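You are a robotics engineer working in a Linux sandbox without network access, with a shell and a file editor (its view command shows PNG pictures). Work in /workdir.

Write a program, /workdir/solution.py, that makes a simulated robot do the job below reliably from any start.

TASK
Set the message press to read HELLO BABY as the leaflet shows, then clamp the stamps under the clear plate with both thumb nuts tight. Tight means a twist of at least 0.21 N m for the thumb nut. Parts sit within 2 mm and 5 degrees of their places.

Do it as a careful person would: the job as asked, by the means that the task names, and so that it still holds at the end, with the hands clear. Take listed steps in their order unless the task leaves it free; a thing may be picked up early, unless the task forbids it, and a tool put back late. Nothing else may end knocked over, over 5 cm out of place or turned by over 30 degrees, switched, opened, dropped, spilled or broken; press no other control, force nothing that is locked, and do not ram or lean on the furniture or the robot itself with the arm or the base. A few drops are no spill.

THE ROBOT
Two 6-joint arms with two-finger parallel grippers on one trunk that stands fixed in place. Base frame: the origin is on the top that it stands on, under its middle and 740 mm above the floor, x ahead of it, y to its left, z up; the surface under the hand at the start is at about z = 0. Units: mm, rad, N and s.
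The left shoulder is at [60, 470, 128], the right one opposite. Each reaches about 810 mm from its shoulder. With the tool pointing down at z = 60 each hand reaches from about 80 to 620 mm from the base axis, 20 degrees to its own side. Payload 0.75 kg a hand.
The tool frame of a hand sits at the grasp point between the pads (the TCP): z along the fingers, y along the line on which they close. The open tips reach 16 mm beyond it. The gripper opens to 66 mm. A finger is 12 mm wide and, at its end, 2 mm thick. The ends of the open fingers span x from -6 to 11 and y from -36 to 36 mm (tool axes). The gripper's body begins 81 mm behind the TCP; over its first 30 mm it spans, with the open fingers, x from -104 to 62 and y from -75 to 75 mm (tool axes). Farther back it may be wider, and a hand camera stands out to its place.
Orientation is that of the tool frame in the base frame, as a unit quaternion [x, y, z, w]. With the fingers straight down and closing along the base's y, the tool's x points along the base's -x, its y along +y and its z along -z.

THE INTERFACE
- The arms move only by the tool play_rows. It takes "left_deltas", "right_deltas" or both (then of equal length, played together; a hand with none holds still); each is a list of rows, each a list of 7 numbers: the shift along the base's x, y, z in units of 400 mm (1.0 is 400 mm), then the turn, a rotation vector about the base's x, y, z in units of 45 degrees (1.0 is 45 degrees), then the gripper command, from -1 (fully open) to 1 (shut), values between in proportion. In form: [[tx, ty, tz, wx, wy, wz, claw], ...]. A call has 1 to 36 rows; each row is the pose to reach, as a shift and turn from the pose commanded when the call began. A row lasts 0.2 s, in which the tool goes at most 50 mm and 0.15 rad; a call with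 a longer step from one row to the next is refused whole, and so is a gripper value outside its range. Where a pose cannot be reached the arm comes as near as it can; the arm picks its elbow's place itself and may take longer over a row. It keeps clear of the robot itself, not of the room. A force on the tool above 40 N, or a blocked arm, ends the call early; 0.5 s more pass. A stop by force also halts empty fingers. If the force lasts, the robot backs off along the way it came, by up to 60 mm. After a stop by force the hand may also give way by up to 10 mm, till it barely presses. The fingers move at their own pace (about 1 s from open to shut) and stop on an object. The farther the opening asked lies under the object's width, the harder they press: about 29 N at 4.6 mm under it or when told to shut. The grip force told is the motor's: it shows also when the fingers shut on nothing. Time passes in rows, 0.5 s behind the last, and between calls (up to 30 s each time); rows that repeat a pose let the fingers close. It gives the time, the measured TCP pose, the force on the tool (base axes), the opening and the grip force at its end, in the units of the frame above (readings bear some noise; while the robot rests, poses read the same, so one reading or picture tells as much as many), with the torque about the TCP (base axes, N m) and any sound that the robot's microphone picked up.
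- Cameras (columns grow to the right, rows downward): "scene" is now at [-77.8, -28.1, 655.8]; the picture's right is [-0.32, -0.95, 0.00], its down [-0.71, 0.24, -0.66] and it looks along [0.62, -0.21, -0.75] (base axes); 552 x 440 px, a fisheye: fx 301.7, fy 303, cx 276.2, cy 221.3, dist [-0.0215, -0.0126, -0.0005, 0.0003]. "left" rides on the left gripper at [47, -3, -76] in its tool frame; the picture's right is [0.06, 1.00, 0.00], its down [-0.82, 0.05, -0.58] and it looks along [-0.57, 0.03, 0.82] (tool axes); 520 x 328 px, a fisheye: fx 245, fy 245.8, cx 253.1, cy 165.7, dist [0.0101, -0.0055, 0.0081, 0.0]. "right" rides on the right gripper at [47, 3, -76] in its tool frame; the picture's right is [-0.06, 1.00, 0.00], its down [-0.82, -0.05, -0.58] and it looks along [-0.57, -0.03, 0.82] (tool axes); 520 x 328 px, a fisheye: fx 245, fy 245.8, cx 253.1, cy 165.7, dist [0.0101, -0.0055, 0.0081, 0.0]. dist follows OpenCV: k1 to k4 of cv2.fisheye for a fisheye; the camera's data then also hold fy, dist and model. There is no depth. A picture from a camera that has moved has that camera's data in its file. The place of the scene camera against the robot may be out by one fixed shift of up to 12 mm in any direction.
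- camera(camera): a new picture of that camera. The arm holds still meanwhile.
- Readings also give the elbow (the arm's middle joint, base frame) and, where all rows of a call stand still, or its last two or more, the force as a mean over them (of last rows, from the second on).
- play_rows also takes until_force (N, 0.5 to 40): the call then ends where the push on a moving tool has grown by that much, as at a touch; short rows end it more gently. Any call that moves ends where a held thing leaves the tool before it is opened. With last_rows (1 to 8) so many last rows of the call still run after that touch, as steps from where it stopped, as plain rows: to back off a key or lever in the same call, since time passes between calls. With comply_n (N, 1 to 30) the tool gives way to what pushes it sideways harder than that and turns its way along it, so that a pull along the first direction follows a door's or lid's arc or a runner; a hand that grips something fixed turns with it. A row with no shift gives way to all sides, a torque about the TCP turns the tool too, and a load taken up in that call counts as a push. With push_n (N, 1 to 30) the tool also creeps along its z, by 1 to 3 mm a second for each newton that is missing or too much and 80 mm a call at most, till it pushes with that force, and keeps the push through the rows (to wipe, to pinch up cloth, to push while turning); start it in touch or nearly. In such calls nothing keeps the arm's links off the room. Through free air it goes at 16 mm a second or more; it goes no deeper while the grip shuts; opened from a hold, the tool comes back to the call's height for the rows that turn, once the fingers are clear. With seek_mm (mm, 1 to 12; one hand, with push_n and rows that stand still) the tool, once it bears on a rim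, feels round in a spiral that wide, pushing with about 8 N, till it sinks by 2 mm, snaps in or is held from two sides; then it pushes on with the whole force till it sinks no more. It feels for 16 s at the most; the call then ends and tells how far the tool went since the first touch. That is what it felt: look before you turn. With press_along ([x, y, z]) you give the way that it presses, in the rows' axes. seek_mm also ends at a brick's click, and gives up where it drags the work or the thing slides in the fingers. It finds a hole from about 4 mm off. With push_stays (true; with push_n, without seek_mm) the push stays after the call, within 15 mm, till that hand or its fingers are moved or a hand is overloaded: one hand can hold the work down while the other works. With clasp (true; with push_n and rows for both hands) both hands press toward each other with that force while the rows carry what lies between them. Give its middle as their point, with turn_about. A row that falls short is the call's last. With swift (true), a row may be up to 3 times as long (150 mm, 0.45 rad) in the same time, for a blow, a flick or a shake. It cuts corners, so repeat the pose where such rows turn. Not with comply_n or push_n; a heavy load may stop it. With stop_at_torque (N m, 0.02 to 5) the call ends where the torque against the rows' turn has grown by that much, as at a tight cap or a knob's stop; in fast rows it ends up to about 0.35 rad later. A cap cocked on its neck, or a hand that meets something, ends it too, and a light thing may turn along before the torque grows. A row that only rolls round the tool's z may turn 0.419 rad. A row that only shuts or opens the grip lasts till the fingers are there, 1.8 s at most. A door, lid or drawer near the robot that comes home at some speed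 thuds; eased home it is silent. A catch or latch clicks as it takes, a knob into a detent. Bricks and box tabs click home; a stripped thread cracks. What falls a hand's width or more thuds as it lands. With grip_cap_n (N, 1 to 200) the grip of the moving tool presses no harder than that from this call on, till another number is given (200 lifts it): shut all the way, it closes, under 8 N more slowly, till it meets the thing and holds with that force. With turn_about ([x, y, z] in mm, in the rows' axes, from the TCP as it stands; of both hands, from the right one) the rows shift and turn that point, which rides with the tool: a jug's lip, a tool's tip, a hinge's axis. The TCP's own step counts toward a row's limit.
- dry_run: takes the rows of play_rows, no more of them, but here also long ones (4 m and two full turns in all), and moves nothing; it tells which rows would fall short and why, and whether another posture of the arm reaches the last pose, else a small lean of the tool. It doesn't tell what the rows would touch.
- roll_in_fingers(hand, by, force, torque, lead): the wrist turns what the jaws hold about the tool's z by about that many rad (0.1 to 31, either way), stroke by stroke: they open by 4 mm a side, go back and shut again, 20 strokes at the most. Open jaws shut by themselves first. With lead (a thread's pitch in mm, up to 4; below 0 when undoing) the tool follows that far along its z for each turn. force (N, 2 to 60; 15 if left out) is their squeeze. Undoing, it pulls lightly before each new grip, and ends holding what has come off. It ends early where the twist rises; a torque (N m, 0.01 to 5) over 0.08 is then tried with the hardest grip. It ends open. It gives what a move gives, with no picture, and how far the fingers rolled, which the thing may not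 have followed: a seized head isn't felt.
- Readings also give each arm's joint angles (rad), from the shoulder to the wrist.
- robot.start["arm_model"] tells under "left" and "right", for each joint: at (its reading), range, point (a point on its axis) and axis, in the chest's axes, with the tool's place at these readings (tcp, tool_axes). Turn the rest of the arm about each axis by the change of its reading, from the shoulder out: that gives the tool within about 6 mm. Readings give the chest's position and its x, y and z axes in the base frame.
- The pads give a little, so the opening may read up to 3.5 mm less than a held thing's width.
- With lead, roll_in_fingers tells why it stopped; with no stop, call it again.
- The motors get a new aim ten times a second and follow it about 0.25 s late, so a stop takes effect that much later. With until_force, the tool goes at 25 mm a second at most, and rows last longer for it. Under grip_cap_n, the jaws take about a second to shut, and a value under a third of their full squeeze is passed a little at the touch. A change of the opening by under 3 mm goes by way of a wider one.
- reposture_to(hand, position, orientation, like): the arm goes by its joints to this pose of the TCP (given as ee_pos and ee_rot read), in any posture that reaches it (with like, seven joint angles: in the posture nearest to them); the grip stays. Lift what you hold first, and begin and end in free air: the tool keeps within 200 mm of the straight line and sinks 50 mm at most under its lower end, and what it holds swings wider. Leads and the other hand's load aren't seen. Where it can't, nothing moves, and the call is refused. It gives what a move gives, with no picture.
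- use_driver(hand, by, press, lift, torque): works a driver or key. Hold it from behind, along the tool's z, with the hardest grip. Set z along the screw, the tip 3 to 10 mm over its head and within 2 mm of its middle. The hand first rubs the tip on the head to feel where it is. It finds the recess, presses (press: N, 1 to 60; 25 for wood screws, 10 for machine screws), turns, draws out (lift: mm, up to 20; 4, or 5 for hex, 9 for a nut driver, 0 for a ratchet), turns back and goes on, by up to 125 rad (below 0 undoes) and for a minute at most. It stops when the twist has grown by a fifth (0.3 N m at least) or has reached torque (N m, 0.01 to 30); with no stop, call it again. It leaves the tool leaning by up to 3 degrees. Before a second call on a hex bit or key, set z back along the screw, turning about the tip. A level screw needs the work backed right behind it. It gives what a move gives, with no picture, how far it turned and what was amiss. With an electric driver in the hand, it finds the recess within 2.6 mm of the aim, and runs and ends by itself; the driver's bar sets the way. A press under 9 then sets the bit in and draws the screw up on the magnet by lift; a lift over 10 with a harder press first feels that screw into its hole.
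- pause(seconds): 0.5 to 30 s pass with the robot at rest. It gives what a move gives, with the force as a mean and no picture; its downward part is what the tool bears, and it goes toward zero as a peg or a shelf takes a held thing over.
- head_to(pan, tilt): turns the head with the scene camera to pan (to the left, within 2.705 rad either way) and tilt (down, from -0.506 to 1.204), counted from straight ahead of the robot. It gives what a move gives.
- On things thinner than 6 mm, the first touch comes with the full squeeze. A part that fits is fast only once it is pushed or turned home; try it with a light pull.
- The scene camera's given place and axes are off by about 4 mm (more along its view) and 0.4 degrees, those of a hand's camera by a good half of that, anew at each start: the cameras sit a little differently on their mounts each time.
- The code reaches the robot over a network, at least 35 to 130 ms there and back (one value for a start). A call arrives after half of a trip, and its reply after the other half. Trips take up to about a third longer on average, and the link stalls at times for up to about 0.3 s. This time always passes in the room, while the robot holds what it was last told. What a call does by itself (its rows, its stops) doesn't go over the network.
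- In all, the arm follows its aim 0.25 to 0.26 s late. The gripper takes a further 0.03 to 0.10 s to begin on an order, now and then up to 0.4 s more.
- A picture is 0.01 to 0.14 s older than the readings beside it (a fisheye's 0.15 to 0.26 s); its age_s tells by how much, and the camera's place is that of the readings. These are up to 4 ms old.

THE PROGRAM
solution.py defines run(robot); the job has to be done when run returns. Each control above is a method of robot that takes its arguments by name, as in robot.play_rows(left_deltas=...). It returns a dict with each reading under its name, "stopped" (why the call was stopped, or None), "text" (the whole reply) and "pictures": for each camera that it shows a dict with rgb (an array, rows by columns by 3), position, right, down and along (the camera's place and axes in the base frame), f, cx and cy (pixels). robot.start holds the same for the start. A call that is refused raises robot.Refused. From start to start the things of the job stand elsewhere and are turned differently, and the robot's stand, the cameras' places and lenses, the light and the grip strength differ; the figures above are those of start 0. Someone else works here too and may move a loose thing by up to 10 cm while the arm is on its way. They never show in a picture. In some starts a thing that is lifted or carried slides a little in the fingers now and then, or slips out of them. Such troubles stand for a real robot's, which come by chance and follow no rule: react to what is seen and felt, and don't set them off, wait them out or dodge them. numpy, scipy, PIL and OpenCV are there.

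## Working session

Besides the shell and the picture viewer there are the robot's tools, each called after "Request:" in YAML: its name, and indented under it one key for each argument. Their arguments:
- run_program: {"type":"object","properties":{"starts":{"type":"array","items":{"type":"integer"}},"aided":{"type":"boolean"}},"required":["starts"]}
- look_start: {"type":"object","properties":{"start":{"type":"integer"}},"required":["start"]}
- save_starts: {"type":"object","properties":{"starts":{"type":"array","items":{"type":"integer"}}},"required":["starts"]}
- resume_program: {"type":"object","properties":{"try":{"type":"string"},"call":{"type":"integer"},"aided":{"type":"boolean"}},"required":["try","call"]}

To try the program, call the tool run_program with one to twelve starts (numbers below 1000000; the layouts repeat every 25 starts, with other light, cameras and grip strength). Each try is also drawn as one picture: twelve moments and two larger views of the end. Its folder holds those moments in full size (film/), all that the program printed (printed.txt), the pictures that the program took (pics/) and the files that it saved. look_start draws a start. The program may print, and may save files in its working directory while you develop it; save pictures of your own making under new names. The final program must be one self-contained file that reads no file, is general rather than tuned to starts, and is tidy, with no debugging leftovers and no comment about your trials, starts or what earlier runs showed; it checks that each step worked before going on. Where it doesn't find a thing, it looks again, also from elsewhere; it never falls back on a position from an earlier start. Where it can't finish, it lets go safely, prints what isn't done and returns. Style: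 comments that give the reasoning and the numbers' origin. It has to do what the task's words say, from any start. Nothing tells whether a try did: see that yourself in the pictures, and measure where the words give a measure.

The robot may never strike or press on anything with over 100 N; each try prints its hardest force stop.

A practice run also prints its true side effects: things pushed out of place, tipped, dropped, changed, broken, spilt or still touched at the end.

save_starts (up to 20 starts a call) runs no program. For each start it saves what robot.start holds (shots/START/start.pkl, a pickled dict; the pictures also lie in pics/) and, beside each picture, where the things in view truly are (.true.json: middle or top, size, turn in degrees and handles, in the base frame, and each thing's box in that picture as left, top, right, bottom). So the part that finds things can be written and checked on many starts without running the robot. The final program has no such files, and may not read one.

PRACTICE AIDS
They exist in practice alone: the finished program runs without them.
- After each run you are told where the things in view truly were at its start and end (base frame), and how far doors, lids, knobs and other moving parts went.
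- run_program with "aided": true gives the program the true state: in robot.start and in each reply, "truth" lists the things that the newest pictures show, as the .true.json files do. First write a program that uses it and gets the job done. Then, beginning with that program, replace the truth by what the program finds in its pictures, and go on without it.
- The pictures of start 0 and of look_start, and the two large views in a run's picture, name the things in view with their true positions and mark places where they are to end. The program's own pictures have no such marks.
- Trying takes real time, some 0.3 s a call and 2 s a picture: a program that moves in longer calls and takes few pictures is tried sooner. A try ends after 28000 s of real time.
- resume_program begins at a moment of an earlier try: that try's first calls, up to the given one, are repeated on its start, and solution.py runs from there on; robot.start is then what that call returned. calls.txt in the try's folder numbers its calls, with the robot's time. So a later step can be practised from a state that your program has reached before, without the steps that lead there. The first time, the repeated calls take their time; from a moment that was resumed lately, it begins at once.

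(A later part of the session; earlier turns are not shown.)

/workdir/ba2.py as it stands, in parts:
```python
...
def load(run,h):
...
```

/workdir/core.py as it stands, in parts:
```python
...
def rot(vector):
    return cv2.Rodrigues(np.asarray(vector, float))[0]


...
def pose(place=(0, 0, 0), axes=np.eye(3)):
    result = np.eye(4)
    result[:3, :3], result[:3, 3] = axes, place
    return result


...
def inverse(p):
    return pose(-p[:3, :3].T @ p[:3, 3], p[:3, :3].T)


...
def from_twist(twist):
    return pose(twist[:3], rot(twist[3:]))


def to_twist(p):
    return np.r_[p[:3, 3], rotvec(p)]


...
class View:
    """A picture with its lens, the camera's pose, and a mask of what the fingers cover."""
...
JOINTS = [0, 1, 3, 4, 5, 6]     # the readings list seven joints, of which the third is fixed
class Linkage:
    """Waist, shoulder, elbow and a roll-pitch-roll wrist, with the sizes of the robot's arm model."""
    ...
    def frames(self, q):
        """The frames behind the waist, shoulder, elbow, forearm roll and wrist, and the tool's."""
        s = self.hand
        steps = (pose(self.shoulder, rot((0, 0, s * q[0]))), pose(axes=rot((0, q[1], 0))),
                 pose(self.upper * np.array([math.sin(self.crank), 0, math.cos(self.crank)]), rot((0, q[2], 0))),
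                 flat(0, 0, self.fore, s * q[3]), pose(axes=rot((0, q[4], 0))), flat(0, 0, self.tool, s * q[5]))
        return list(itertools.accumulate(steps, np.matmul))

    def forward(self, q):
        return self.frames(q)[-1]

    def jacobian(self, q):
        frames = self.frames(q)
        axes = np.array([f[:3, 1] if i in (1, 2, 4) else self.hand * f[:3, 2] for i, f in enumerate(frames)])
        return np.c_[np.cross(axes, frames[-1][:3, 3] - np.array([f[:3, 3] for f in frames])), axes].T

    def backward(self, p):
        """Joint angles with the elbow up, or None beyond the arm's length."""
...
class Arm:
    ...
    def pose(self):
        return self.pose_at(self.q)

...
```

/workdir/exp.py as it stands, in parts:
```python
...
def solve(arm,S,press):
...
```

```bash
cd /workdir; for s in 3 28; do echo == $s; grep -v '^right_\|^t:\|^left_' runs/008_start$s/printed.txt | cut -c1-175 | sed 's/  */ /g' | head -88; done; python3 - <<'E'
import pickle,numpy as np
for s in(3,28):
    L=pickle.load(open(f'runs/008_start{s}/log.pkl','rb'))
    print(L[1][1]['wall'][0]%10000,L[-1][1]['wall'][1]%10000)
    t=0;A=[];B=[];gap=0;pw=None
    for n,k,r in L[1:]:
        w=k['wall'][1]-k['wall'][0]
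        if pw: gap+=k['wall'][0]-pw
        pw=k['wall'][1]
        if n=='camera': B.append(w)
        elif n=='play_rows': A.append((r['t']-t,w));t=r['t']
        else: print(n,r['t']-t,w);t=r['t']
    A=np.array(A);print(np.polyfit(*A.T,1),A.sum(0),len(A),'pics',np.mean(B),len(B),'compute',gap)
E
```

```text
== 3
mount 0.98393968238493 [ 45.79 4.26 -75.13]
0 0.88 398 [ 7.76 -0.13 -5.96 -21.92 -51.22 36.82] [-21.44 -10.81 10.22 53.39 1.01 15.06 3.82 -3.25 -15. -3.28] [245.78 21.54] [4.24 9.9 8.47 3.03 3.03 4. ]
1 0.85 438 [ 0.98 -0.76 -0.24 -4.78 -5.43 1.73] [-19.69 -6.6 2.82 55.19 2.51 19.16 3.45 -3.25 -15. -0.06] [245.7 23.04] [ 4.24 10.69 8.49 3.11 3.03 3.99]
2 0.9 383 [ 0.34 0.2 0.59 -6.19 -9.05 3.36] [-19.84 -6.36 4.14 58.95 1.81 21.84 2.8 -3.38 -15.02 0.95] [244.78 23.39] [ 4.24 10.7 8.5 3.11 3.03 3.99]
3 0.91 367 [-0.43 0.03 0.29 4.49 -0.49 0.31] [-19.32 -5.68 3.74 58.77 3.03 22.87 2.61 -3.57 -15.09 1.63] [244.39 23.2 ] [ 4.34 10.7 8.5 3.12 3.03 4.17]
4 0.91 339 [ 0.21 -0.56 0.01 -2.07 -1.66 0.28] [-18.22 -3.98 1.01 59.17 3.75 25.17 2.52 -3.57 -15. 1.11] [244.04 23.78] [ 4.53 10.7 8.5 3.16 3.03 4.33]
stamp 0.8365403434749223 81 [ 2.11 3.88 -3.14 -0.01 0. -0.01]
inhand [ 0.26 0.1 2.76 -26.64 -3.15 3.78]
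 high 0.83 [ 0.78 1.25 22.43 30.51 4.72 -3.23] [0.42 0.13 2.9 ]
 hover [-0.62 -0.52] 0.8 [ 0.31 -3.01 8.5 -0.85 3.59 -3.54] [0.3 0.09 3.63]
 down z 4.5 F [-1.5, -7.0, 0.7] 0.79 [ 0.98 1.26 4.38 11.63 -2.01 -7.79] [0.13 0.02 3.88]
 spiral z 2.9 F [3.0, 7.6, -1.5] 0.74 [ 0.27 1.1 2.42 -1.44 -8.38 5.43] [0.47 0.31 3.2 ]
 hover [ 0.82 -1.06] 0.8 [ 0.27 -0.69 3.86 -8.89 3.97 4.21] [0.38 0.05 3.41]
 down z 2.3 F [5.2, 14.0, -2.3] 0.79 [ 1.57 -1. 4.81 6.82 -3.55 0.53] [ 0.1 -0.2 4.06]
 spiral z 1.4 F [1.0, 0.9, -3.5] 0.77 [ 2. -2.99 4.84 -2.56 -6.81 -2.91] [ 0.1 -0.22 4.02]
 hover [0.26 0.59] 0.82 [ 2.18 -0.2 13.34 4.03 -0.07 0.17] [ 0.16 -0.14 3.53]
 down z 4.5 F [0.3, -0.7, 1.9] 0.78 [ 0.69 2.55 4.35 6.78 -4.87 -2.86] [ 0.13 -0.15 3.8 ]
 spiral z 1.3 F [0.4, -1.1, -3.7] 0.75 [ 0.31 1.81 0.59 23.22 -14.77 -0.16] [0.51 0.96 2.78]
 hover [-0.81 -1.16] 0.76 [-0.08 0.96 6.46 3.29 -4.63 -0.35] [0.35 0.13 3.28]
 down z 2.5 F [2.9, 7.0, -1.7] 0.78 [-2.99 -0.76 4.33 -1. -3.02 3.07] [0.34 0.17 3.24]
 spiral z 4.6 F [2.5, 3.0, -1.7] 0.78 [-2.09 -1.68 6.74 4.13 -5.89 2.3 ] [0.35 0.17 3.49]
 hover [-0.59 0.41] 0.8 [-1.78 -0.52 11.61 -3.04 3.88 -3.14] [0.36 0.05 3.23]
 down z 5.7 F [-0.1, 1.0, 2.9] 0.78 [-0.29 2.76 4.28 4.16 -0.39 5.67] [0.36 0.11 3.19]
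 hover [ 0.16 -0.91] 0.76 [-0.02 0.52 7.91 3.13 0.09 4.51] [0.32 0.04 3.4 ]
 down z 2.9 F [2.0, 6.7, 5.7] 0.78 [ 0.01 -1.17 3.36 0.1 -3.11 0.87] [0.43 0.27 3.17]
 hover [-0. 0.] 0.78 [ 0.02 -1.41 8.63 1.94 -4.62 -5.82] [0.37 0.18 3.49]
 down z 4.6 F [-6.4, -12.3, -1.3] 0.77 [-0.87 1.26 4.87 8.17 1.56 5.91] [0.37 0.23 3.36]
 spiral z 5.2 F [5.8, 11.0, 0.3] 0.77 [ 0.56 0.55 5.89 7.68 0.73 -3.8 ] [0.2 0.21 3.61]
 seat 0.77 [ 0.37 1.63 3.62 10.58 -7.6 -2.44] [0.5 0.43 3.15]
mount 0.9097746473722499 [ 48.21 -2.54 -76.36]
0 0.72 403 [ 1.44 5.76 -3.89 32.7 -4.45 12.3 ] [ -3.73 -7.23 3.1 16.28 -15.11 -20.88 3.9 -3.17 -15. -3.04] [245.2 18.42] [4.24 9.36 8.6 2.98 3.04 3.9 ]
1 0.76 449 [ 1.59 0.23 0.08 -3.56 -9.89 -0.14] [ -5.91 -2.28 -4.47 19.32 -8.78 -25.42 3.9 -3.17 -15.01 0.59] [246.05 18.28] [4.25 9.64 8.17 2.96 3.02 4.07]
2 0.77 388 [0.49 0.17 0.8 2.71 0.29 2.61] [ -4.47 -3.52 -0.11 20.01 -12.04 -23.6 2.95 -3.45 -15.09 1.36] [245.32 18.21] [4.25 9.65 8.19 2.97 3.02 4.07]
3 0.8 370 [ 0.63 -0.61 0.36 -1.38 -0.06 1.45] [ -2.89 -5.91 4.86 18.62 -14.16 -21.83 2.83 -3.92 -15.51 1.36] [244.89 18.69] [4.26 9.65 8.19 2.89 3.02 4.13]
4 0.74 345 [-0.39 0.24 -0.31 0.93 -0.35 -0.94] [ -3.08 -4.3 1.29 18.95 -12.95 -21.95 3.49 -3.78 -15.3 0.59] [245.07 18.11] [4.24 9.65 8.19 2.85 3.02 4.1 ]
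stamp 0.9248569386565098 83 [ 1.07 2.59 -1.72 0.01 0. 0.01]
inhand [ 0.13 -0.16 -0.37 13.47 -10.84 8.39]
 high 0.71 [ 0.2 -0.64 18.44 -30.74 2.42 3.98] [ 0.13 -0.38 -0.74]
 hover [0.79 0.8 ] 0.67 [ 1.59 0.86 11. -8.23 2.67 -2.04] [-0.05 -0.4 -0.81]
 down z 1.0 F [0.3, 1.3, 2.5] 0.65 [-0.12 1.7 -0.22 11.42 0.16 -4.06] [ 0.03 0.01 -1.11]
 hover [ 0.04 -0.56] 0.68 [ 1.16 -1.9 7.61 7.29 2.46 3.58] [-0.07 -0.13 -1.05]
 down z 4.9 F [3.2, -7.1, 0.8] 0.66 [-0.2 -1.21 3.85 -4. 0.43 -3.22] [-0.12 -0.14 -1.12]
 hover [-1.16 -0.3 ] 0.69 [-2.08 0.68 7.14 -4.6 -0.42 -5.09] [-0.13 -0.09 -1.36]
 down z 3.9 F [-3.6, 6.8, 0.2] 0.67 [-2.05 -1. 3.89 -0.64 3.47 -2.92] [-0.22 0.02 -1.49]
 hover [-0.24 -1.18] 0.66 [-0.28 -1.99 11.36 4.57 -5.94 -0.15] [ 0.04 -0.16 -0.87]
 down z 4.4 F [-1.0, -0.9, 6.4] 0.65 [-0.86 -0.54 3.96 -8.74 0.44 3.11] [-0.01 -0.35 -0.96]
 hover [-1.17 1.3 ] 0.69 [-2.46 2.09 7.53 -4.63 5.99 -0.24] [-0.06 -0.19 -1.26]
 down z 4.6 F [0.1, 3.2, 1.4] 0.64 [ 0.25 -0.17 5.24 -10.65 2.19 5.42] [-0.1 -0.36 -0.93]
 spiral z 3.0 F [4.1, -8.4, -1.4] 0.64 [ 0.49 0.82 3.91 -12.46 0.09 3.99] [-0.06 -0.6 -0.86]
 hover [ 0.4 -0.69] 0.68 [ 0.55 -0.12 10.42 -0.2 -0.73 1.7 ] [-0.02 -0.39 -0.79]
 down z 3.8 F [2.1, -2.7, 7.9] 0.67 [ 0.46 -1.16 3.64 4.57 3.39 -1.49] [-0.12 -0.03 -1.31]
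 hover [-0. 0.] 0.66 [-0.23 -0.35 8.17 10.88 4.58 -4.07] [-0.08 0.01 -1.04]
 down z 4.0 F [2.8, -7.8, -1.1] 0.66 [ 0.08 -1.32 4.52 -11.42 1.07 4.92] [-0.11 -0.25 -1.02]
 spiral z 3.0 F [2.6, -7.4, -0.9] 0.64 [ 1.73 -0.81 4.1 -16.63 -4.44 4.55] [-0.01 -0.39 -0.74]
 seat 0.66 [ 1.64 -0.83 3.84 -18.62 -3.86 3.19] [-0.05 -0.4 -0.81]
thing 0.8716313928772457 [0.79 2.48 0.8 4.63 9.85 6.83]
knob [454.31 360.82 41.31] F [-0.93, 1.4, 3.51] M [-0.24, -0.17, -0.05] w 26.8 32.8 t 211.3 None []
35 0.4671299931027038 [ 0.18 0.69 -0.76 24.87 -0.11 2.75] 0.7554887830162186 [-0.06 1.07 34.79 27.41 0.78 5.39]
20 0.5382267653544013 [ 0.19 0.23 -0.2 14.18 -13.46 -1.82] 0.7775291822835096 [ 1.12 0.14 19.35 16.47 -11.2 -4.83]
18 0.572348026187063 [-0.04 0.12 -0.79 6.83 -6.51 -0.04] 0.7866497772550165 [ 0.58 0.16 17.94 5.71 -9.83 -3.5 ]
plate 12 -0.4 [248.72 17.68 85.72] F [-0.7, 1.0, 0.7] M [-0.11, 0.01, -0.12] w 26.8 32.9 t 226.3 None []
plate 5 -0.0 [248.72 17.68 78.72] F [0.6, -0.4, 1.6] M [0.03, 0.11, -0.06] w 26.8 32.6 t 227.7 None []
plate -1 3.3 [248.72 17.68 72.72] F [-0.4, 2.5, 5.4] M [-0.28, 0.11, -0.1] w 26.8 33.2 t 229.1 None []
thing 0.9452483154807627 [-2.17 1.87 3.3 0.39 -3.21 0.96]
nut [ 310.25 -295.28 28.86] F [-5.27, -1.39, 18.38] M [-0.03, 0.25, -0.01] w 0.1 23.7 t 247.3 None []
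 inhand 0.09865954380845049 [ -1.13 -0.28 -0.31 4.41 -14.54 -14.26]
 inhand 0.11957602416466298 [-0.13 0.69 -0.03 -6.92 0.82 20.52]
25 0.7402074189072688 [-0.49 -1.02 -1.51 -6.3 1.08 -0.56] [ 0.8 -82.95 75.99]
 inhand 0.1525460781388331 [ 0.98 0.78 0.37 -5.85 9.3 7.22]
6 0.6851187013079321 [-0.29 -1.32 -1.35 -5.95 0.25 -0.23] [ -0.06 -82.24 55.49]
nut 0 0.1 [244.59 -58.46 70.68] F [0.5, 1.2, 2.7] M [-0.1, -0.04, -0.08] w 0.1 23.6 t 257.4 None []
nut -3 -0.4 [244.59 -58.46 67.68] F [0.9, 3.0, 2.4] M [-0.09, -0.07, -0.08] w 0.1 23.8 t 258.8 None []
nut -6 0.2 [244.59 -58.46 64.68] F [-0.2, 1.6, 5.2] M [-0.11, 0.01, -0.09] w 0.1 23.5 t 260.2 None []
fingers rolled: 0.0
strokes: 0
stopped: the jaws are shut, and hold nothing
roll [244.45 -58.58 65.3 ] F [0.53, 3.28, 4.22] M [-0.04, 0.03, -0.11] w 0.1 23.3 t 262.5 the jaws are shut, and hold nothing []
fingers rolled: 0.0
strokes: 0
stopped: the jaws are shut, and hold nothing
roll [244.62 -58.22 65.3 ] F [0.51, 3.41, 3.24] M [-0.04, -0.01, -0.05] w 0.1 23.8 t 264.8 the jaws are shut, and hold nothing []
fingers rolled: 0.0
strokes: 0
stopped: the jaws are shut, and hold nothing
roll [244.36 -58.79 64.74] F [0.46, 3.15, 3.27] M [-0.07, 0.0, -0.07] w 0.1 23.6 t 267.1 the jaws are shut, and hold nothing []
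fingers rolled: 0.0
strokes: 0
stopped: the jaws are shut, and hold nothing
== 28
mount 0.9912199096031369 [ 45.01 3.37 -73.12]
0 0.77 406 [ 7.73 -0.63 -6.88 -23.88 -48.27 35.67] [-20.14 -12.4 9.39 51.57 0.38 15.42 3.79 -3.29 -15. -3.27] [245.83 21.58] [4.18 9.75 7.98 2.99 3.03 3.92]
1 0.8 443 [ 1.11 0.54 0.28 -0.42 -12.76 3.77] [-25.03 -6.67 0.44 58.25 6.98 10.9 3.76 -3.22 -15. -0.83] [246.72 22.05] [4.18 9.54 7.36 2.91 3.03 4.07]
2 0.82 382 [ 1.58 0.32 0.39 -2.87 -3.69 0.08] [-24.18 -9.14 6.14 60.19 3.93 12.25 3.26 -3.42 -15.05 2.79] [246.07 22.16] [4.18 9.54 7.37 2.91 3.03 4.07]
3 0.86 366 [ 0.8 -1.03 0.19 -0.27 -4.62 -5.68] [-22.72 -5.03 0.06 60.44 7.39 11.71 2.86 -3.65 -15.01 1.64] [245.65 22.65] [4.37 9.54 7.37 2.94 3.03 4.01]
4 0.85 342 [ 0.06 0.1 0.29 -3.72 -8.58 0.42] [-21.9 -5. 1.56 62.38 6.61 14.42 2.17 -3.88 -15.09 1.63] [244.7 22.86] [4.48 9.54 7.37 2.99 3.03 4.02]
stamp 0.9326654039733727 81 [ 1.62 2.37 -2.68 -0. -0. 0. ]
inhand [ 0.18 0.98 -0.58 -15.88 -1.84 2.28]
 high 0.8 [ 0.52 1.51 20.22 6.17 8.36 -7.53] [0.01 0.37 0.25]
 hover [-0.62 -0.52] 0.76 [-0.8 -0.39 9.63 11.59 -9.09 0.6 ] [ 0.39 1.03 -0.16]
 down z 3.5 F [-4.3, -9.4, 1.3] 0.77 [-0.91 -0.81 3.83 -2.01 1.91 1.84] [0.24 0.58 0.27]
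 hover [ 0.82 -1.06] 0.74 [ 0.24 -1.96 3.51 1.35 0.59 3.36] [ 0.36 0.98 -0.14]
 down z 3.9 F [-4.6, -11.7, -0.9] 0.79 [ 1.21 -1.48 6.28 -7.99 6.2 -1.31] [0.11 0.55 0.4 ]
 spiral z 2.9 F [5.4, 13.9, -1.0] 0.78 [ 1.8 -1.85 5.05 -10.43 6.43 -0.27] [0.12 0.54 0.4 ]
 hover [0.26 0.59] 0.81 [ 2.12 0.42 12.34 -17.63 9.98 -0.15] [0.04 0.34 0.39]
 down z 2.9 F [6.2, 13.7, -0.4] 0.74 [-0.15 0.74 1.83 -1.51 -0.21 2.02] [0.04 0.42 0.35]
 hover [-0.81 -1.16] 0.74 [-1.53 -0.87 6.47 0.38 0.86 -2.03] [0.09 0.53 0.46]
 down z 4.4 F [-3.0, -6.5, 0.8] 0.74 [ -1.55 -3.21 4.76 -26.04 0.74 1.48] [ 0.02 -0.34 1.09]
 spiral z 4.6 F [2.3, 4.2, -1.2] 0.73 [-1.08 -1.38 4.17 9.95 -4.95 2.24] [ 0.24 0.9 -0.03]
 hover [-0.59 0.41] 0.77 [-0.78 -0.09 12.57 -1.48 2.17 -0.96] [0.02 0.31 0.38]
 down z 5.5 F [0.5, 1.1, 3.4] 0.75 [ 0.11 1.92 3.89 15.54 -3.33 2.68] [0.11 0.64 0.32]
 hover [ 0.16 -0.91] 0.75 [-0.66 0.89 6.27 14.58 -2. 1.51] [0.15 0.7 0.32]
 down z 5.1 F [-5.4, -11.5, -1.8] 0.75 [ 1.39 -0.88 6.54 -0.78 -2.02 2.61] [0.04 0.48 0.52]
 spiral z 6.6 F [3.1, 6.0, -0.2] 0.75 [ 0.93 -2.61 7.58 -5.44 -4.81 3.25] [0.13 0.51 0.45]
 hover [-0. 0.] 0.78 [ 0.65 -0.63 15.12 -6.49 3.41 0.82] [-0.08 0.18 0.98]
 down z 2.8 F [2.3, 5.2, 2.4] 0.71 [-0.01 1.1 0.75 8.59 -7.24 5.24] [ 0.14 0.83 -0.01]
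 seat 0.73 [-0.1 0.52 -1.62 -7.91 -5.39 3.82] [-0. 0.16 0.51]
mount 0.9534538402130023 [ 46.98 -2.29 -73.64]
0 0.8 388 [ 2.85 5.43 -2.45 33.37 -12.29 15.44] [ -5.76 -5.12 5.55 21.96 -15.23 -26.34 3.92 -3.12 -15. -3.06] [245.09 18.18] [ 4.14 10.35 8.34 2.99 2.89 3
1 0.8 446 [-0.96 0.03 -0.87 -5.88 -0.21 -3.66] [ -5.59 -4.86 4.07 20.51 -9.67 -23.61 3.46 -3.21 -14.97 -4.64] [244.42 19.63] [ 4.14 10.99 8.19 2.98 2.91 3.82]
2 0.8 389 [ 0.48 0.57 -0.09 3.68 1.71 3.57] [ -2.69 -5.03 4.13 19.32 -12.1 -20.51 3.73 -3.25 -14.93 -4.46] [244.04 18.74] [ 4.14 11. 8.19 2.99 2.91 3.82]
3 0.81 375 [-0.05 0.14 -0.55 6.81 -4.62 0.96] [ -3.72 -4.07 1.95 21.65 -12.08 -21.97 3.7 -3.04 -14.62 -5.01] [244.05 18.07] [ 4.19 11. 8.19 3.02 2.91 3.87]
4 0.81 344 [ 1.07 -0.31 0.54 -3.91 -1.29 0.94] [ -2.26 -6.65 8.61 21.04 -13.71 -20.48 2.26 -3.62 -14.99 -3.22] [243.23 19.15] [ 4.31 11. 8.19 3.08 2.91 3.84]
stamp 0.891303034027994 83 [ 1.05 -0.16 -2.22 0.01 -0. 0.01]
inhand [ 0.06 1.84 1.73 17.25 1.33 -3.76]
 high 0.71 [ 0.1 -0.54 19.92 -39.87 0.74 2.56] [-0.01 1.8 1.04]
 hover [0.79 0.8 ] 0.69 [ 0.86 1.38 9.21 -8.67 6.12 0.94] [-0.07 1.75 0.97]
 down z 4.0 F [-1.8, 10.0, 2.6] 0.65 [ 0.37 0.6 3.94 32.25 -3.39 -0.75] [-0.05 1.96 1.35]
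 hover [ 0.04 -0.56] 0.71 [ 0.47 -1.59 8.12 -1.47 -1.73 -0.03] [-0.11 1.76 1.02]
 down z 4.3 F [0.3, -2.7, 8.0] 0.69 [ 0.43 -1.32 3.82 -2.22 -11.16 -1.12] [0.04 1.91 0.75]
 hover [-1.16 -0.3 ] 0.69 [-2. -0.71 8.98 10.9 -0.49 0.57] [-0.15 2.23 0.62]
 down z 3.9 F [-0.6, -1.6, 8.7] 0.71 [-2.08 -1.15 3.99 -9.99 -6.45 -1.87] [-0.08 1.82 0.87]
 hover [-0.24 -1.18] 0.68 [ -1.4 -2.5 11.21 -13.94 -9.09 1.23] [0.16 1.62 1.3 ]
 down z 6.0 F [-3.3, 6.4, 4.5] 0.68 [ -0.58 -2.8 4.95 -22.09 -4.41 -3.26] [0.16 0.92 1.79]
 spiral z 5.6 F [3.0, -6.8, 0.0] 0.69 [-0.39 -1.42 4.09 -3.73 7.77 -8.39] [-0.06 1.71 1.07]
 hover [-1.17 1.3 ] 0.71 [-1.02 2. 8.12 4.18 3.6 -0.48] [0.06 1.66 1.29]
 down z 4.1 F [1.6, -1.9, 7.7] 0.7 [-0.49 2.79 4.45 28.36 -2.02 2.54] [0.1 1.77 1.62]
 spiral z 2.4 F [3.9, -7.6, -1.5] 0.69 [-0.07 0.44 3.59 -7.35 -1.21 3.88] [0.12 0.74 2.24]
 hover [ 0.4 -0.69] 0.71 [ 0.55 0.35 8.11 4.25 5.03 -4.59] [-0.11 1.75 1.06]
 down z 3.5 F [-0.2, 0.3, 6.1] 0.69 [ 0.96 -0.9 3.94 -11.06 -3.31 -2.12] [-0.04 1.76 0.9 ]
 hover [-0. 0.] 0.7 [ 1.25 0.32 9.91 -7.96 -3.89 -2.04] [-0.08 1.75 1.04]
 down z 2.1 F [1.5, 1.7, 2.9] 0.68 [ 0. 1.57 1.57 40.45 -4.58 8.07] [0.11 2.23 1.19]
 seat 0.65 [-0.07 -0.33 1.52 -2.24 -4.02 7.82] [0.03 0.41 2.65]
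thing 0.825730156476501 [ 2.97 1.77 1.6 4.01 11.46 5.57]
knob [451.49 362.23 41.42] F [0.84, 0.11, 3.75] M [0.11, 0.09, 0.11] w 27.1 33.1 t 187.4 None []
35 0.5280093982408387 [ 0.64 0.17 0.58 8.95 -5.13 -1.77] 0.7788028155652214 [ 1.92 -0. 35.72 12.05 -4.15 -4.53]
20 0.5401458354347721 [ 0.01 0.56 -0.27 20.89 -3.67 -1.14] 0.798284080277814 [ 0.53 1.65 19.93 21.66 -6.29 -3.07]
18 0.6259721255150119 [ -0. 0.14 -1.35 12.17 -12.31 -0.61] 0.8026582808466861 [ -0.03 0.55 17.3 13.82 -12.04 -4.79]
plate 12 -0.9 [247.22 19.04 85.28] F [0.0, 1.5, 1.2] M [-0.07, 0.09, -0.04] w 27.1 32.8 t 201.4 None []
plate 5 -0.1 [247.22 19.04 78.28] F [0.5, -2.3, 4.3] M [-0.24, 0.13, -0.05] w 27.1 32.9 t 202.8 None []
plate -1 4.4 [247.22 19.04 72.28] F [-0.1, 0.8, 5.7] M [-0.25, 0.15, -0.06] w 27.1 33.0 t 204.1 None []
thing 0.918847610930551 [-2.56 1.38 2.71 5.49 -7.99 6.47]
nut [ 310.83 -294.75 25.92] F [0.06, -0.24, 5.01] M [0.07, -0.08, -0.11] w 27.5 32.7 t 221.5 None []
 inhand 0.8957144070266781 [ -1.31 -1.17 -1.06 -12.55 17.71 -5.15]
 inhand 0.9555377726828602 [-0.17 -0.28 0.48 -9.49 1. 0.84]
25 0.5679660161216895 [-0.02 -1.64 -0.07 -0.43 -2.68 2.11] [ -0.63 -82.23 74.42]
 inhand 0.9511753933681377 [-0.11 -0.05 0.09 -0.98 4.96 -2.9 ]
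6 0.5440678384167456 [-0.4 -0.93 -0.32 1.66 -2.66 -0.22] [ 0.33 -84.48 56.17]
nut 0 -0.1 [244.31 -56.73 71.62] F [1.0, 2.1, 3.3] M [-0.09, 0.06, 0.11] w 27.5 33.3 t 230.8 None []
nut -3 1.5 [244.31 -56.73 68.62] F [1.0, 0.8, 9.5] M [-0.09, 0.1, 0.02] w 27.5 32.5 t 232.1 None []
nut -6 3.9 [244.31 -56.73 65.62] F [0.8, 2.2, 11.8] M [-0.28, 0.21, 0.0] w 27.5 33.0 t 233.4 None []
fingers rolled: 3.194
strokes: 5
roll [246.91 -60.58 55.57] F [-1.54, -0.56, 1.77] M [0.1, -0.03, 0.01] w 65.6 0.1 t 305.1 None []
fingers rolled: 0.052
strokes: 3
roll [248.9 -60.7 55.13] F [-2.2, -2.84, 1.27] M [0.08, -0.03, 0.08] w 65.6 0.1 t 376.1 None []
fingers rolled: 0.052
strokes: 3
roll [243.93 -55.37 56.18] F [-2.47, -3.87, 0.7] M [-0.05, 0.08, 0.05] w 65.6 0.0 t 439.2 None []
fingers rolled: 0.052
strokes: 3
roll [244.67 -53.2 56.81] F [-2.33, -0.51, 2.89] M [0.08, 0.0, -0.05] w 65.6 0.0 t 511.8 None []
Traceback (most recent call last):
7109.683046102524 7545.443957567215
roll_in_fingers 2.3000000000000114 5.309534311294556
roll_in_fingers 2.3000000000000114 4.095303058624268
roll_in_fingers 2.3000000000000114 4.161452054977417
roll_in_fingers 2.2999999999999545 4.484301328659058
[0.8498282  0.31619222] [262.3        257.69107938] 110 pics 1.8441060977646067 79 compute 14.334859609603882
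7108.8057770729065 7813.807305812836
roll_in_fingers 71.70000000000002 84.48142528533936
roll_in_fingers 71.0 74.64530372619629
roll_in_fingers 63.099999999999966 62.35700702667236
roll_in_fingers 72.60000000000002 77.03164649009705
[0.85933497 0.50307772] [233.4        254.39809847] 107 pics 1.8181044271117763 76 compute 13.912111282348633
```

```bash
cd /workdir; cat > an7.py <<'E'
from core import *; import pickle,sys
np.set_printoptions(linewidth=220,suppress=True,precision=1)
def series(run,h):
    L=pickle.load(open(run+'/log.pkl','rb'));st=L[0][2];K=Linkage(st['arm_model'][h],np.array([0,0,128.]))
    cmd=pose(np.array(st[h+'_ee_pos'])+(2,0,8),rot((0,np.pi,0)));rows=[]
    for i,(n,k,r) in enumerate(L[1:]):
        if n=='roll_in_fingers': break
        if n=='play_rows' and h+'_deltas' in k:
            cs=[pose(cmd[:3,3]+np.array(d[:3])*400,rot(np.array(d[3:6])*np.pi/4)@cmd[:3,:3]) for d in k[h+'_deltas']];cmd=cs[-1]
            rows.append(dict(i=i+1,q=np.array(r[h+'_joint angles'])[JOINTS],qc=K.backward(cmd),cs=[K.backward(c) for c in cs],F=r[h+'_ft_force'],t=r['t']))
        if n=='camera' and h in r['pictures']: rows[-1]['cam']=View(r['pictures'][h]).pose
    X=from_twist(np.mean([to_twist(inverse(K.forward(d['q']))@d['cam']) for d in rows if 'cam' in d],0))
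    for d in rows: d['qq']=K.backward(d['cam']@inverse(X)) if 'cam' in d else d['q']
    return K,rows
if __name__=='__main__':
    K,rows=series('runs/008_start28','right');p=rows[0]
    for d in rows[:38]:
        print(d['i'],len(d['cs']),'dcmd',(d['qc']-p['qc'])*1e3,'dq',(d['qq']-p['qq'])*1e3,'lead',(d['qc']-d['qq'])*1e3,d['F']);p=d
E
python3 an7.py | sed 's/  */ /g'
```

```text
2 7 dcmd [0. 0. 0. 0. 0. 0.] dq [0. 0. 0. 0. 0. 0.] lead [ 2.1 -1.6 -21.4 4.9 -2.3 11.5] [-4.9, -12.5, -3.1]
4 18 dcmd [ 136.4 39.2 -18.7 -359.6 20.9 -1500.6] dq [ 134.9 63.3 -24.6 -351. 15.7 -1486.5] lead [ 3.6 -25.7 -15.5 -3.6 2.8 -2.7] [5.3, 14.9, 1.2]
6 15 dcmd [ 51.1 -144.2 234.1 -113.9 -248.7 -1157.3] dq [ 54.8 -149.1 236.1 -117.7 -247.8 -1158.7] lead [ -0.1 -20.8 -17.4 0.2 2. -1.2] [4.1, 13.4, 1.3]
8 29 dcmd [-141. 50.6 16.8 342.8 -25.8 2808.5] dq [-134.9 56.7 4.3 340.2 -18.8 2793.1] lead [ -6.2 -26.9 -4.9 2.8 -5.1 14.2] [5.7, 12.7, 0.3]
10 15 dcmd [ 76.8 -167.7 252.6 -198.2 -312. -1123.8] dq [ 67.6 -166.9 251.5 -193.1 -309.3 -1111.7] lead [ 3. -27.6 -3.8 -2.3 -7.7 2.1] [4.0, 9.2, -0.7]
12 18 dcmd [ -437.4 141.6 -333.6 32.8 382.1 -2032. ] dq [ -424.9 117.4 -311.4 29.1 369.5 -2026.9] lead [ -9.5 -3.5 -25.9 1.4 4.9 -3. ] [-5.9, -4.2, -1.4]
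13 7 dcmd [ -1.9 58.2 205.2 -10. -258.9 -3.3] dq [ -2.7 47.2 205.9 -9.5 -264.7 -6.7] lead [ -8.7 7.5 -26.6 0.8 10.7 0.4] [0.4, 0.3, 2.6]
15 5 dcmd [ 15.1 39. 28.4 6.9 -65.6 12.1] dq [ 4.7 49.8 5.1 4.5 -47.3 4.7] lead [ 1.7 -3.3 -3.3 3.3 -7.6 7.8] [0.8, 0.9, 3.4]
16 2 dcmd [0. 0. 0. 0. 0. 0.] dq [ 0. 0. 3. 0. -4. 0.] lead [ 1.7 -3.3 -6.3 3.3 -3.6 7.8] [2.7, 1.3, 3.7]
17 6 dcmd [ 1.4 -86.5 -98.9 -0.4 157.7 0. ] dq [ 1.2 -68. -69.3 -0.9 149.2 0.8] lead [ 1.9 -21.8 -35.9 3.8 4.9 7. ] [-0.9, -0.4, -3.6]
19 13 dcmd [ 395.7 134.3 -294.3 3.3 162.7 1464.3] dq [ 394.8 114. -305.7 5.9 168.8 1456.2] lead [ 2.8 -1.5 -24.5 1.3 -1.1 15.1] [-2.6, -6.6, 0.0]
20 6 dcmd [ 0.3 26.7 142.7 3.5 -161. 4.7] dq [ 1.7 29.4 124.1 0.4 -160.1 10.8] lead [ 1.4 -4.2 -5.9 4.4 -2. 9.1] [0.5, 1.2, 3.3]
22 4 dcmd [ 4.5 2.3 34. -15.3 -33.8 -9.1] dq [ 3.1 3.9 28.7 -6.8 -24.6 -3.4] lead [ 2.7 -5.8 -0.6 -4.1 -11.2 3.4] [1.8, 1.7, 2.2]
24 3 dcmd [-12.3 20. -29.9 9.7 11.8 -2.4] dq [ 0.5 11. -0.5 0.1 -4.9 0.1] lead [-10.1 3.1 -30. 5.5 5.5 0.9] [-4.3, -9.4, 1.3]
26 3 dcmd [ -0. -28.8 -12.2 0.1 19.5 0. ] dq [ -2.3 2.7 -16.2 3.3 20.6 -3.4] lead [ -7.7 -28.4 -26. 2.3 4.4 4.4] [1.4, 6.6, -3.2]
27 2 dcmd [-2.8 23. 18.2 -0.1 -7.2 -2.8] dq [ -2.3 -2.5 16.7 0.4 -16.1 -3.4] lead [ -8.3 -2.9 -24.5 1.7 13.3 4.9] [1.5, 7.0, 3.9]
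29 2 dcmd [ 0.1 6.4 -23.4 -6.6 6.1 11. ] dq [ -0.1 7.3 -22.2 -3.3 18.7 6.5] lead [ -8.1 -3.8 -25.8 -1.7 0.8 9.4] [-4.6, -11.7, -0.9]
31 26 dcmd [ 10.1 -22.1 15.4 0. -3.5 -0.1] dq [-0.7 3. 0.1 -0.8 -1.1 -2.9] lead [ 2.7 -28.8 -10.5 -0.8 -1.6 12.2] [5.4, 13.9, -1.0]
33 3 dcmd [ 0. -6.4 -28.8 0. 23.4 -0. ] dq [ 0.1 -4.7 -15.6 -0.4 24.5 -0.2] lead [ 2.6 -30.5 -23.6 -0.4 -2.8 12.4] [-0.1, -0.3, -3.9]
34 2 dcmd [ 2.2 28.2 -8.2 -0.1 1.9 2.2] dq [ 0.8 7.1 -15.1 0.3 3.4 1.6] lead [ 3.9 -9.4 -16.8 -0.8 -4.2 13. ] [-4.7, -12.4, -1.5]
36 4 dcmd [ 4.1 -32.4 73.5 -2.3 -68.9 4.4] dq [ 4.8 -13.5 63.3 -2.3 -72. 6.7] lead [ 3.2 -28.3 -6.6 -0.8 -1.2 10.7] [6.2, 13.7, -0.4]
38 3 dcmd [ 0. -7. -29.1 0. 24.1 -0. ] dq [ 1.4 -0.6 -22.2 -1. 33.6 -0.3] lead [ 1.9 -34.7 -13.5 0.2 -10.6 10.9] [-0.2, -1.2, -3.6]
39 2 dcmd [ 0.6 -7.4 33.4 -0. -13.8 0.6] dq [ 1.7 -10.1 25.3 -1. -18.4 4.4] lead [ 0.8 -32. -5.3 1.1 -6.1 7.2] [6.0, 12.7, -0.5]
41 3 dcmd [-11.3 22.5 6.6 -0.8 -10.3 -10.4] dq [-1.5 -1.1 9. 0.1 -7.3 -2.9] lead [-9. -8.3 -7.8 0.2 -9.2 -0.4] [-3.0, -6.5, 0.8]
43 26 dcmd [ 10.1 -18.6 -0.2 0. 0. 7.5] dq [ 0.1 -3.3 3.8 1.7 -5.9 -2.8] lead [ 1. -23.6 -11.8 -1.5 -3.3 10. ] [2.3, 4.2, -1.2]
45 3 dcmd [ 0. -6.9 -30.7 0. 25.4 -0.1] dq [ -0.2 -0.4 -15.1 1.1 17.5 0.4] lead [ 1.3 -30.1 -27.4 -2.6 4.6 9.5] [1.7, 3.1, -3.7]
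46 2 dcmd [ 0.8 25.6 -9.4 -0.1 2.4 0.8] dq [ 0.1 -0.7 -9.9 -1. 6.6 -0.6] lead [ 1.9 -3.7 -26.9 -1.7 0.4 10.9] [-2.5, -6.6, 0.2]
48 4 dcmd [ 0.4 9.4 34.3 -1.4 -34.5 -0.2] dq [ 0.4 8.3 15.4 -1.6 -31. 1.5] lead [ 1.9 -2.6 -7.9 -1.5 -3.1 9.3] [0.5, 1.1, 3.4]
50 3 dcmd [ -0. -27.1 -29.8 0.1 25.3 -0.1] dq [ 1.5 0.4 -26.5 -1.4 33.4 0.1] lead [ 0.4 -30. -11.3 -0. -11.2 9. ] [0.2, -3.5, -4.6]
51 2 dcmd [-12.4 -2.9 25.8 0.1 -11.3 -9.8] dq [ -0.2 -2.8 21.7 0.4 -20.4 -0.2] lead [-11.7 -30.1 -7.2 -0.4 -2.2 -0.5] [3.8, 12.3, -0.8]
53 3 dcmd [ -1.2 31.1 -25.4 -3.9 16.1 10.1] dq [-3.5 4.3 -8.3 -4.2 10.4 -0.6] lead [ -9.4 -3.3 -24.2 -0.1 3.6 10.1] [-5.4, -11.5, -1.8]
55 26 dcmd [ 11.6 -19.9 17.5 0. -5.2 -0.1] dq [-0.2 -5.7 6.9 0.8 3.3 -2.9] lead [ 2.4 -17.5 -13.5 -0.9 -4.9 13. ] [3.1, 6.0, -0.2]
57 3 dcmd [ 0. -6.8 -30.4 0.1 25. -0.2] dq [ 1.9 1.2 -25.2 -0. 25.7 0.7] lead [ 0.5 -25.5 -18.7 -0.8 -5.6 12.1] [-0.9, -4.4, -2.8]
58 2 dcmd [ 1. 23.8 -4. -0.1 -0. 1. ] dq [-0.2 1.6 -4.5 -0.1 0.9 0.9] lead [ 1.7 -3.3 -18.2 -0.8 -6.5 12.2] [-4.9, -11.2, -1.5]
60 4 dcmd [ 1.5 6.4 49.6 -0.8 -51.1 2.8] dq [ 1.6 3.8 45.2 0.3 -62.2 2.8] lead [ 1.6 -0.7 -13.9 -1.8 4.6 12.2] [2.3, 5.2, 2.4]
62 2 dcmd [-0. 2.6 3.8 -0. -6.4 0.1] dq [ 0.5 0.5 3.4 -0.5 -5.7 1.2] lead [ 1.1 1.5 -13.4 -1.4 3.8 11. ] [1.8, 4.4, 5.6]
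64 2 dcmd [0. 0. 0. 0. 0. 0.] dq [-1.9 1.2 0.9 -5.7 -5. 0.1] lead [ 3. 0.3 -14.3 4.4 8.8 11. ] [2.1, 4.5, 5.2]
65 5 dcmd [ -0. -54.9 -91.5 5.5 113.9 -9.1] dq [ 3.9 -33.6 -67.9 6.1 116.1 0.1] lead [ -1. -21.1 -37.9 3.8 6.6 1.7] [0.6, 1.4, -4.7]
```

```bash
cd /workdir; cat > an8.py <<'E'
from an7 import *
K,rows=series('runs/008_start28','right');p=rows[0]
for d in rows[7:32]:
    s=[1,2,4]
    print(d['i'],'t%.1f'%(d['t']-p['t']),'cmd',' '.join(str(((c-p['qc'])*1e3)[s].round().astype(int)) for c in d['cs'][-4:]),'dq',((d['q']-p['q'])*1e3)[s],'lead',((d['qc']-d['q'])*1e3)[s],'cam-read',((d['qq']-d['q'])*1e3)[s],d['F']);p=d
E
python3 an8.py | sed 's/  */ /g'
```

```text
15 t28.6 cmd [ 5 378 -489] [ 13 383 -502] [ 17 385 -508] [ 17 385 -508] dq [ 17. 370. -504.] lead [-3.3 -3.3 -7.6] cam-read [0. 0. 0.] [0.8, 0.9, 3.4]
16 t1.4 cmd [0 0 0] [0 0 0] dq [ 0. 3. -4.] lead [-3.3 -6.3 -3.6] cam-read [0. 0. 0.] [2.7, 1.3, 3.7]
17 t1.7 cmd [-79 -85 136] [-84 -94 151] [-86 -99 158] [-86 -99 158] dq [-66. -73. 150.] lead [-23.8 -32.2 4.1] cam-read [-2. 3.7 -0.8] [-0.9, -0.4, -3.6]
19 t3.3 cmd [ 132 -288 159] [ 133 -292 162] [ 134 -294 163] [ 134 -294 163] dq [ 112. -302. 168.] lead [ -1.5 -24.5 -1.1] cam-read [0. 0. 0.] [-2.6, -6.6, 0.0]
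20 t1.8 cmd [ 21 126 -138] [ 25 138 -154] [ 27 143 -161] [ 27 143 -161] dq [ 29. 124. -161.] lead [-3.9 -5.8 -1.1] cam-read [0.4 0.1 0.9] [0.5, 1.2, 3.3]
22 t1.5 cmd [ 1 10 -10] [ 2 26 -26] [ 2 34 -34] [ 2 34 -34] dq [ 4. 28. -24.] lead [ -5.5 0.1 -10.9] cam-read [0.3 0.7 0.3] [1.8, 1.7, 2.2]
24 t1.4 cmd [ 13 -26 9] [ 20 -30 12] [ 20 -30 12] dq [12. 0. -5.] lead [ 2.4 -29.8 5.9] cam-read [-0.7 0.2 0.4] [-4.3, -9.4, 1.3]
26 t1.4 cmd [-26 -8 13] [-29 -12 20] [-29 -12 20] dq [ 2. -16. 21.] lead [-28.4 -26. 4.4] cam-read [0. 0. 0.] [1.4, 6.6, -3.2]
27 t1.0 cmd [23 18 -7] [23 18 -7] dq [ -2. 16. -14.] lead [ -3.4 -23.8 11.2] cam-read [-0.5 0.7 -2.1] [1.5, 7.0, 3.9]
29 t1.1 cmd [ 6 -23 6] [ 6 -23 6] dq [ 7. -21. 17.] lead [ -4. -26.2 0.3] cam-read [-0.2 -0.5 -0.5] [-4.6, -11.7, -0.9]
31 t6.0 cmd [-4 7 -3] [ 4 -8 3] [-22 15 -3] [-22 15 -3] dq [ 2. 0. -2.] lead [-28.1 -10.8 -1.2] cam-read [ 0.7 -0.4 0.5] [5.4, 13.9, -1.0]
33 t1.3 cmd [ -4 -24 17] [ -6 -29 23] [ -6 -29 23] dq [ -4. -16. 25.] lead [-30.5 -23.6 -2.8] cam-read [0. 0. 0.] [-0.1, -0.3, -3.9]
34 t1.0 cmd [28 -8 2] [28 -8 2] dq [ 9. -17. 3.] lead [-11.3 -14.8 -3.8] cam-read [-1.9 1.9 0.4] [-4.7, -12.4, -1.5]
36 t1.5 cmd [-22 27 -17] [-29 59 -53] [-32 73 -69] [-32 73 -69] dq [-14. 64. -71.] lead [-29.6 -5.4 -1.8] cam-read [-1.4 1.2 -0.6] [6.2, 13.7, -0.4]
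38 t1.4 cmd [ -5 -25 17] [ -7 -29 24] [ -7 -29 24] dq [ -2. -21. 33.] lead [-34.7 -13.5 -10.6] cam-read [0. 0. 0.] [-0.2, -1.2, -3.6]
39 t0.9 cmd [ -7 33 -14] [ -7 33 -14] dq [ -8. 23. -18.] lead [-34.1 -3.1 -6.5] cam-read [-2.1 2.3 -0.4] [6.0, 12.7, -0.5]
41 t1.4 cmd [20 3 -4] [ 23 7 -10] [ 23 7 -10] dq [-4. 11. -8.] lead [-7.6 -7.5 -8.8] cam-read [0.8 0.3 0.4] [-3.0, -6.5, 0.8]
43 t6.0 cmd [ -3 -11 3] [ 4 -25 9] [-19 0 0] [-19 0 0] dq [-2. 3. -5.] lead [-24.1 -10.7 -3.8] cam-read [-0.6 1.1 -0.5] [2.3, 4.2, -1.2]
45 t1.3 cmd [ -5 -26 19] [ -7 -31 25] [ -7 -31 25] dq [ -1. -14. 17.] lead [-30.1 -27.4 4.6] cam-read [0. 0. 0.] [1.7, 3.1, -3.7]
46 t1.0 cmd [26 -9 2] [26 -9 2] dq [ 0. -10. 7.] lead [ -4.4 -26.8 -0. ] cam-read [-0.7 0.1 -0.4] [-2.5, -6.6, 0.2]
48 t1.5 cmd [ 2 21 -11] [ 7 30 -27] [ 9 34 -34] [ 9 34 -34] dq [ 8. 14. -30.] lead [-3. -6.5 -4.5] cam-read [-0.4 1.5 -1.4] [0.5, 1.1, 3.4]
50 t1.4 cmd [-25 -26 19] [-27 -30 25] [-27 -30 25] dq [ 0. -25. 32.] lead [-30. -11.3 -11.2] cam-read [0. 0. 0.] [0.2, -3.5, -4.6]
51 t1.0 cmd [ -3 26 -11] [ -3 26 -11] dq [ -3. 21. -20.] lead [-29.9 -6.5 -2.5] cam-read [ 0.2 0.7 -0.4] [3.8, 12.3, -0.8]
53 t1.3 cmd [ 25 -21 11] [ 31 -25 16] [ 31 -25 16] dq [ 5. -7. 9.] lead [ -3.8 -24.9 4.6] cam-read [-0.5 -0.7 1. ] [-5.4, -11.5, -1.8]
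55 t6.0 cmd [-4 7 -3] [ 4 -7 3] [-20 18 -5] [-20 18 -5] dq [-5. 4. 5.] lead [-18.7 -11.3 -5.6] cam-read [-1.2 2.2 -0.7] [3.1, 6.0, -0.2]
```

```bash
cd /workdir; sed -i "s/F=r\[h+'_ft_force'\]/F=r[h+'_ft_force'],W=np.r_[r.get(h+'_mean force',r[h+'_ft_force']),np.array(r[h+'_moment'])*1e3]/" an7.py; cat > an8.py <<'E'
from an7 import *
K,rows=series('runs/008_start28','right');p=rows[0]
np.set_printoptions(precision=2)
for d in rows[1:34]:
    s=[1,2,4];J=K.jacobian(d['q']);tau=-J.T@d['W']/1e3
    ax=K.frames(d['q'])[1][:3,1];pat=np.linalg.solve(J,np.r_[0,0,0,ax])
    print(d['i'],'dq',((d['qq']-p['qq'])*1e3).round(),'lead',((d['qc']-d['qq'])*1e3).round(),'tau',tau);p=d
print(pat)
E
python3 an8.py | sed 's/  */ /g'
```

```text
4 dq [ 135. 63. -25. -351. 16. -1486.] lead [ 4. -26. -15. -4. 3. -3.] tau [-0.2 0.65 3.46 -0.03 3.01 -0.11]
6 dq [ 55. -149. 236. -118. -248. -1159.] lead [ -0. -21. -17. 0. 2. -1.] tau [-0.45 0.56 3.49 0.07 2.71 -0.09]
8 dq [-135. 57. 4. 340. -19. 2793.] lead [ -6. -27. -5. 3. -5. 14.] tau [ 0.24 0.52 3.46 -0.05 2.68 0.09]
10 dq [ 68. -167. 252. -193. -309. -1112.] lead [ 3. -28. -4. -2. -8. 2.] tau [ 0.28 -0.14 2.48 0.03 1.92 -0.14]
12 dq [ -425. 117. -311. 29. 369. -2027.] lead [-10. -3. -26. 1. 5. -3.] tau [-0.42 -0.6 -1.93 -0.14 -1.39 -0.14]
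13 dq [ -3. 47. 206. -9. -265. -7.] lead [ -9. 7. -27. 1. 11. 0.] tau [ 0.16 1.26 0.81 -0.03 0.01 -0.12]
15 dq [ 5. 50. 5. 4. -47. 5.] lead [ 2. -3. -3. 3. -8. 8.] tau [-0.17 1.76 1.24 0.11 0.17 0.13]
16 dq [ 0. 0. 3. 0. -4. 0.] lead [ 2. -3. -6. 3. -4. 8.] tau [0.36 1.99 1.7 0.18 0.46 0.06]
17 dq [ 1. -68. -69. -1. 149. 1.] lead [ 2. -22. -36. 4. 5. 7.] tau [-0.13 -1.8 -1.23 -0.1 -0.12 -0.04]
19 dq [ 395. 114. -306. 6. 169. 1456.] lead [ 3. -2. -25. 1. -1. 15.] tau [-0.03 -0.2 -1.59 -0.09 -1.49 0.12]
20 dq [ 2. 29. 124. 0. -160. 11.] lead [ 1. -4. -6. 4. -2. 9.] tau [-0.07 1.77 1.22 0.08 0.18 0.08]
22 dq [ 3. 4. 29. -7. -25. -3.] lead [ 3. -6. -1. -4. -11. 3.] tau [ 0.59 1.32 1.21 0.14 0.41 -0.05]
24 dq [ 0. 11. -1. 0. -5. 0.] lead [-10. 3. -30. 6. 5. 1.] tau [-0.08 -0.26 -2.49 -0.05 -2.14 -0.1 ]
26 dq [ -2. 3. -16. 3. 21. -3.] lead [ -8. -28. -26. 2. 4. 4.] tau [-0.72 -1.23 0.78 -0.15 1.28 0.05]
27 dq [ -2. -3. 17. 0. -16. -3.] lead [ -8. -3. -25. 2. 13. 5.] tau [-0.64 2.61 2.97 -0.09 1.33 -0.08]
29 dq [ -0. 7. -22. -3. 19. 7.] lead [ -8. -4. -26. -2. 1. 9.] tau [ 0.11 -1.46 -3.54 -0.09 -2.43 0.06]
31 dq [-1. 3. 0. -1. -1. -3.] lead [ 3. -29. -10. -1. -2. 12.] tau [-0.33 0.66 3.63 -0.07 2.92 0.09]
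33 dq [ 0. -5. -16. -0. 25. -0.] lead [ 3. -30. -24. -0. -3. 12.] tau [-0.04 -2.09 -1.2 0.05 -0.03 0.05]
34 dq [ 1. 7. -15. 0. 3. 2.] lead [ 4. -9. -17. -1. -4. 13.] tau [ 0.16 -1.81 -3.84 0.02 -2.61 0.1 ]
36 dq [ 5. -14. 63. -2. -72. 7.] lead [ 3. -28. -7. -1. -1. 11.] tau [0.17 1.03 3.9 0.16 2.92 0.07]
38 dq [ 1. -1. -22. -1. 34. -0.] lead [ 2. -35. -13. 0. -11. 11.] tau [ 0.09 -1.98 -1.32 -0.05 -0.19 0.06]
39 dq [ 2. -10. 25. -1. -18. 4.] lead [ 1. -32. -5. 1. -6. 7.] tau [0.26 0.81 3.55 0.2 2.7 0.11]
41 dq [-2. -1. 9. 0. -7. -3.] lead [-9. -8. -8. 0. -9. -0.] tau [-0.05 -0.09 -1.63 -0.06 -1.34 -0.1 ]
43 dq [ 0. -3. 4. 2. -6. -3.] lead [ 1. -24. -12. -2. -3. 10.] tau [ 0.15 -0.19 1. 0.12 1. 0.12]
45 dq [ -0. -0. -15. 1. 18. 0.] lead [ 1. -30. -27. -3. 5. 10.] tau [ 0.19 -1.72 -0.16 0.13 0.67 0.01]
46 dq [ 0. -1. -10. -1. 7. -1.] lead [ 2. -4. -27. -2. 0. 11.] tau [ 0.05 -0.52 -1.9 0.02 -1.49 0.08]
48 dq [ 0. 8. 15. -2. -31. 1.] lead [ 2. -3. -8. -2. -3. 9.] tau [-0.04 1.82 1.22 0. 0.15 0.07]
50 dq [ 2. 0. -26. -1. 33. 0.] lead [ 0. -30. -11. -0. -11. 9.] tau [ 0.72 -2.65 -2.13 0.18 -0.57 0.09]
51 dq [ -0. -3. 22. 0. -20. -0.] lead [-12. -30. -7. -0. -2. -1.] tau [-0.57 0.74 3.34 -0.15 2.67 -0.08]
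53 dq [-3. 4. -8. -4. 10. -1.] lead [ -9. -3. -24. -0. 4. 10.] tau [-0.27 -1.94 -3.87 -0.28 -2.46 -0.02]
55 dq [-0. -6. 7. 1. 3. -3.] lead [ 2. -18. -14. -1. -5. 13.] tau [0.19 0.33 1.64 0.17 1.23 0.1 ]
57 dq [ 2. 1. -25. -0. 26. 1.] lead [ 0. -26. -19. -1. -6. 12.] tau [ 0.41 -1.75 -1.9 0.02 -0.8 0.05]
58 dq [-0. 2. -4. -0. 1. 1.] lead [ 2. -3. -18. -1. -6. 12.] tau [-0.22 -1.74 -3.66 -0.14 -2.45 0.11]
[ 0. 0.83 -1.52 0.03 1.69 -0.13]
```

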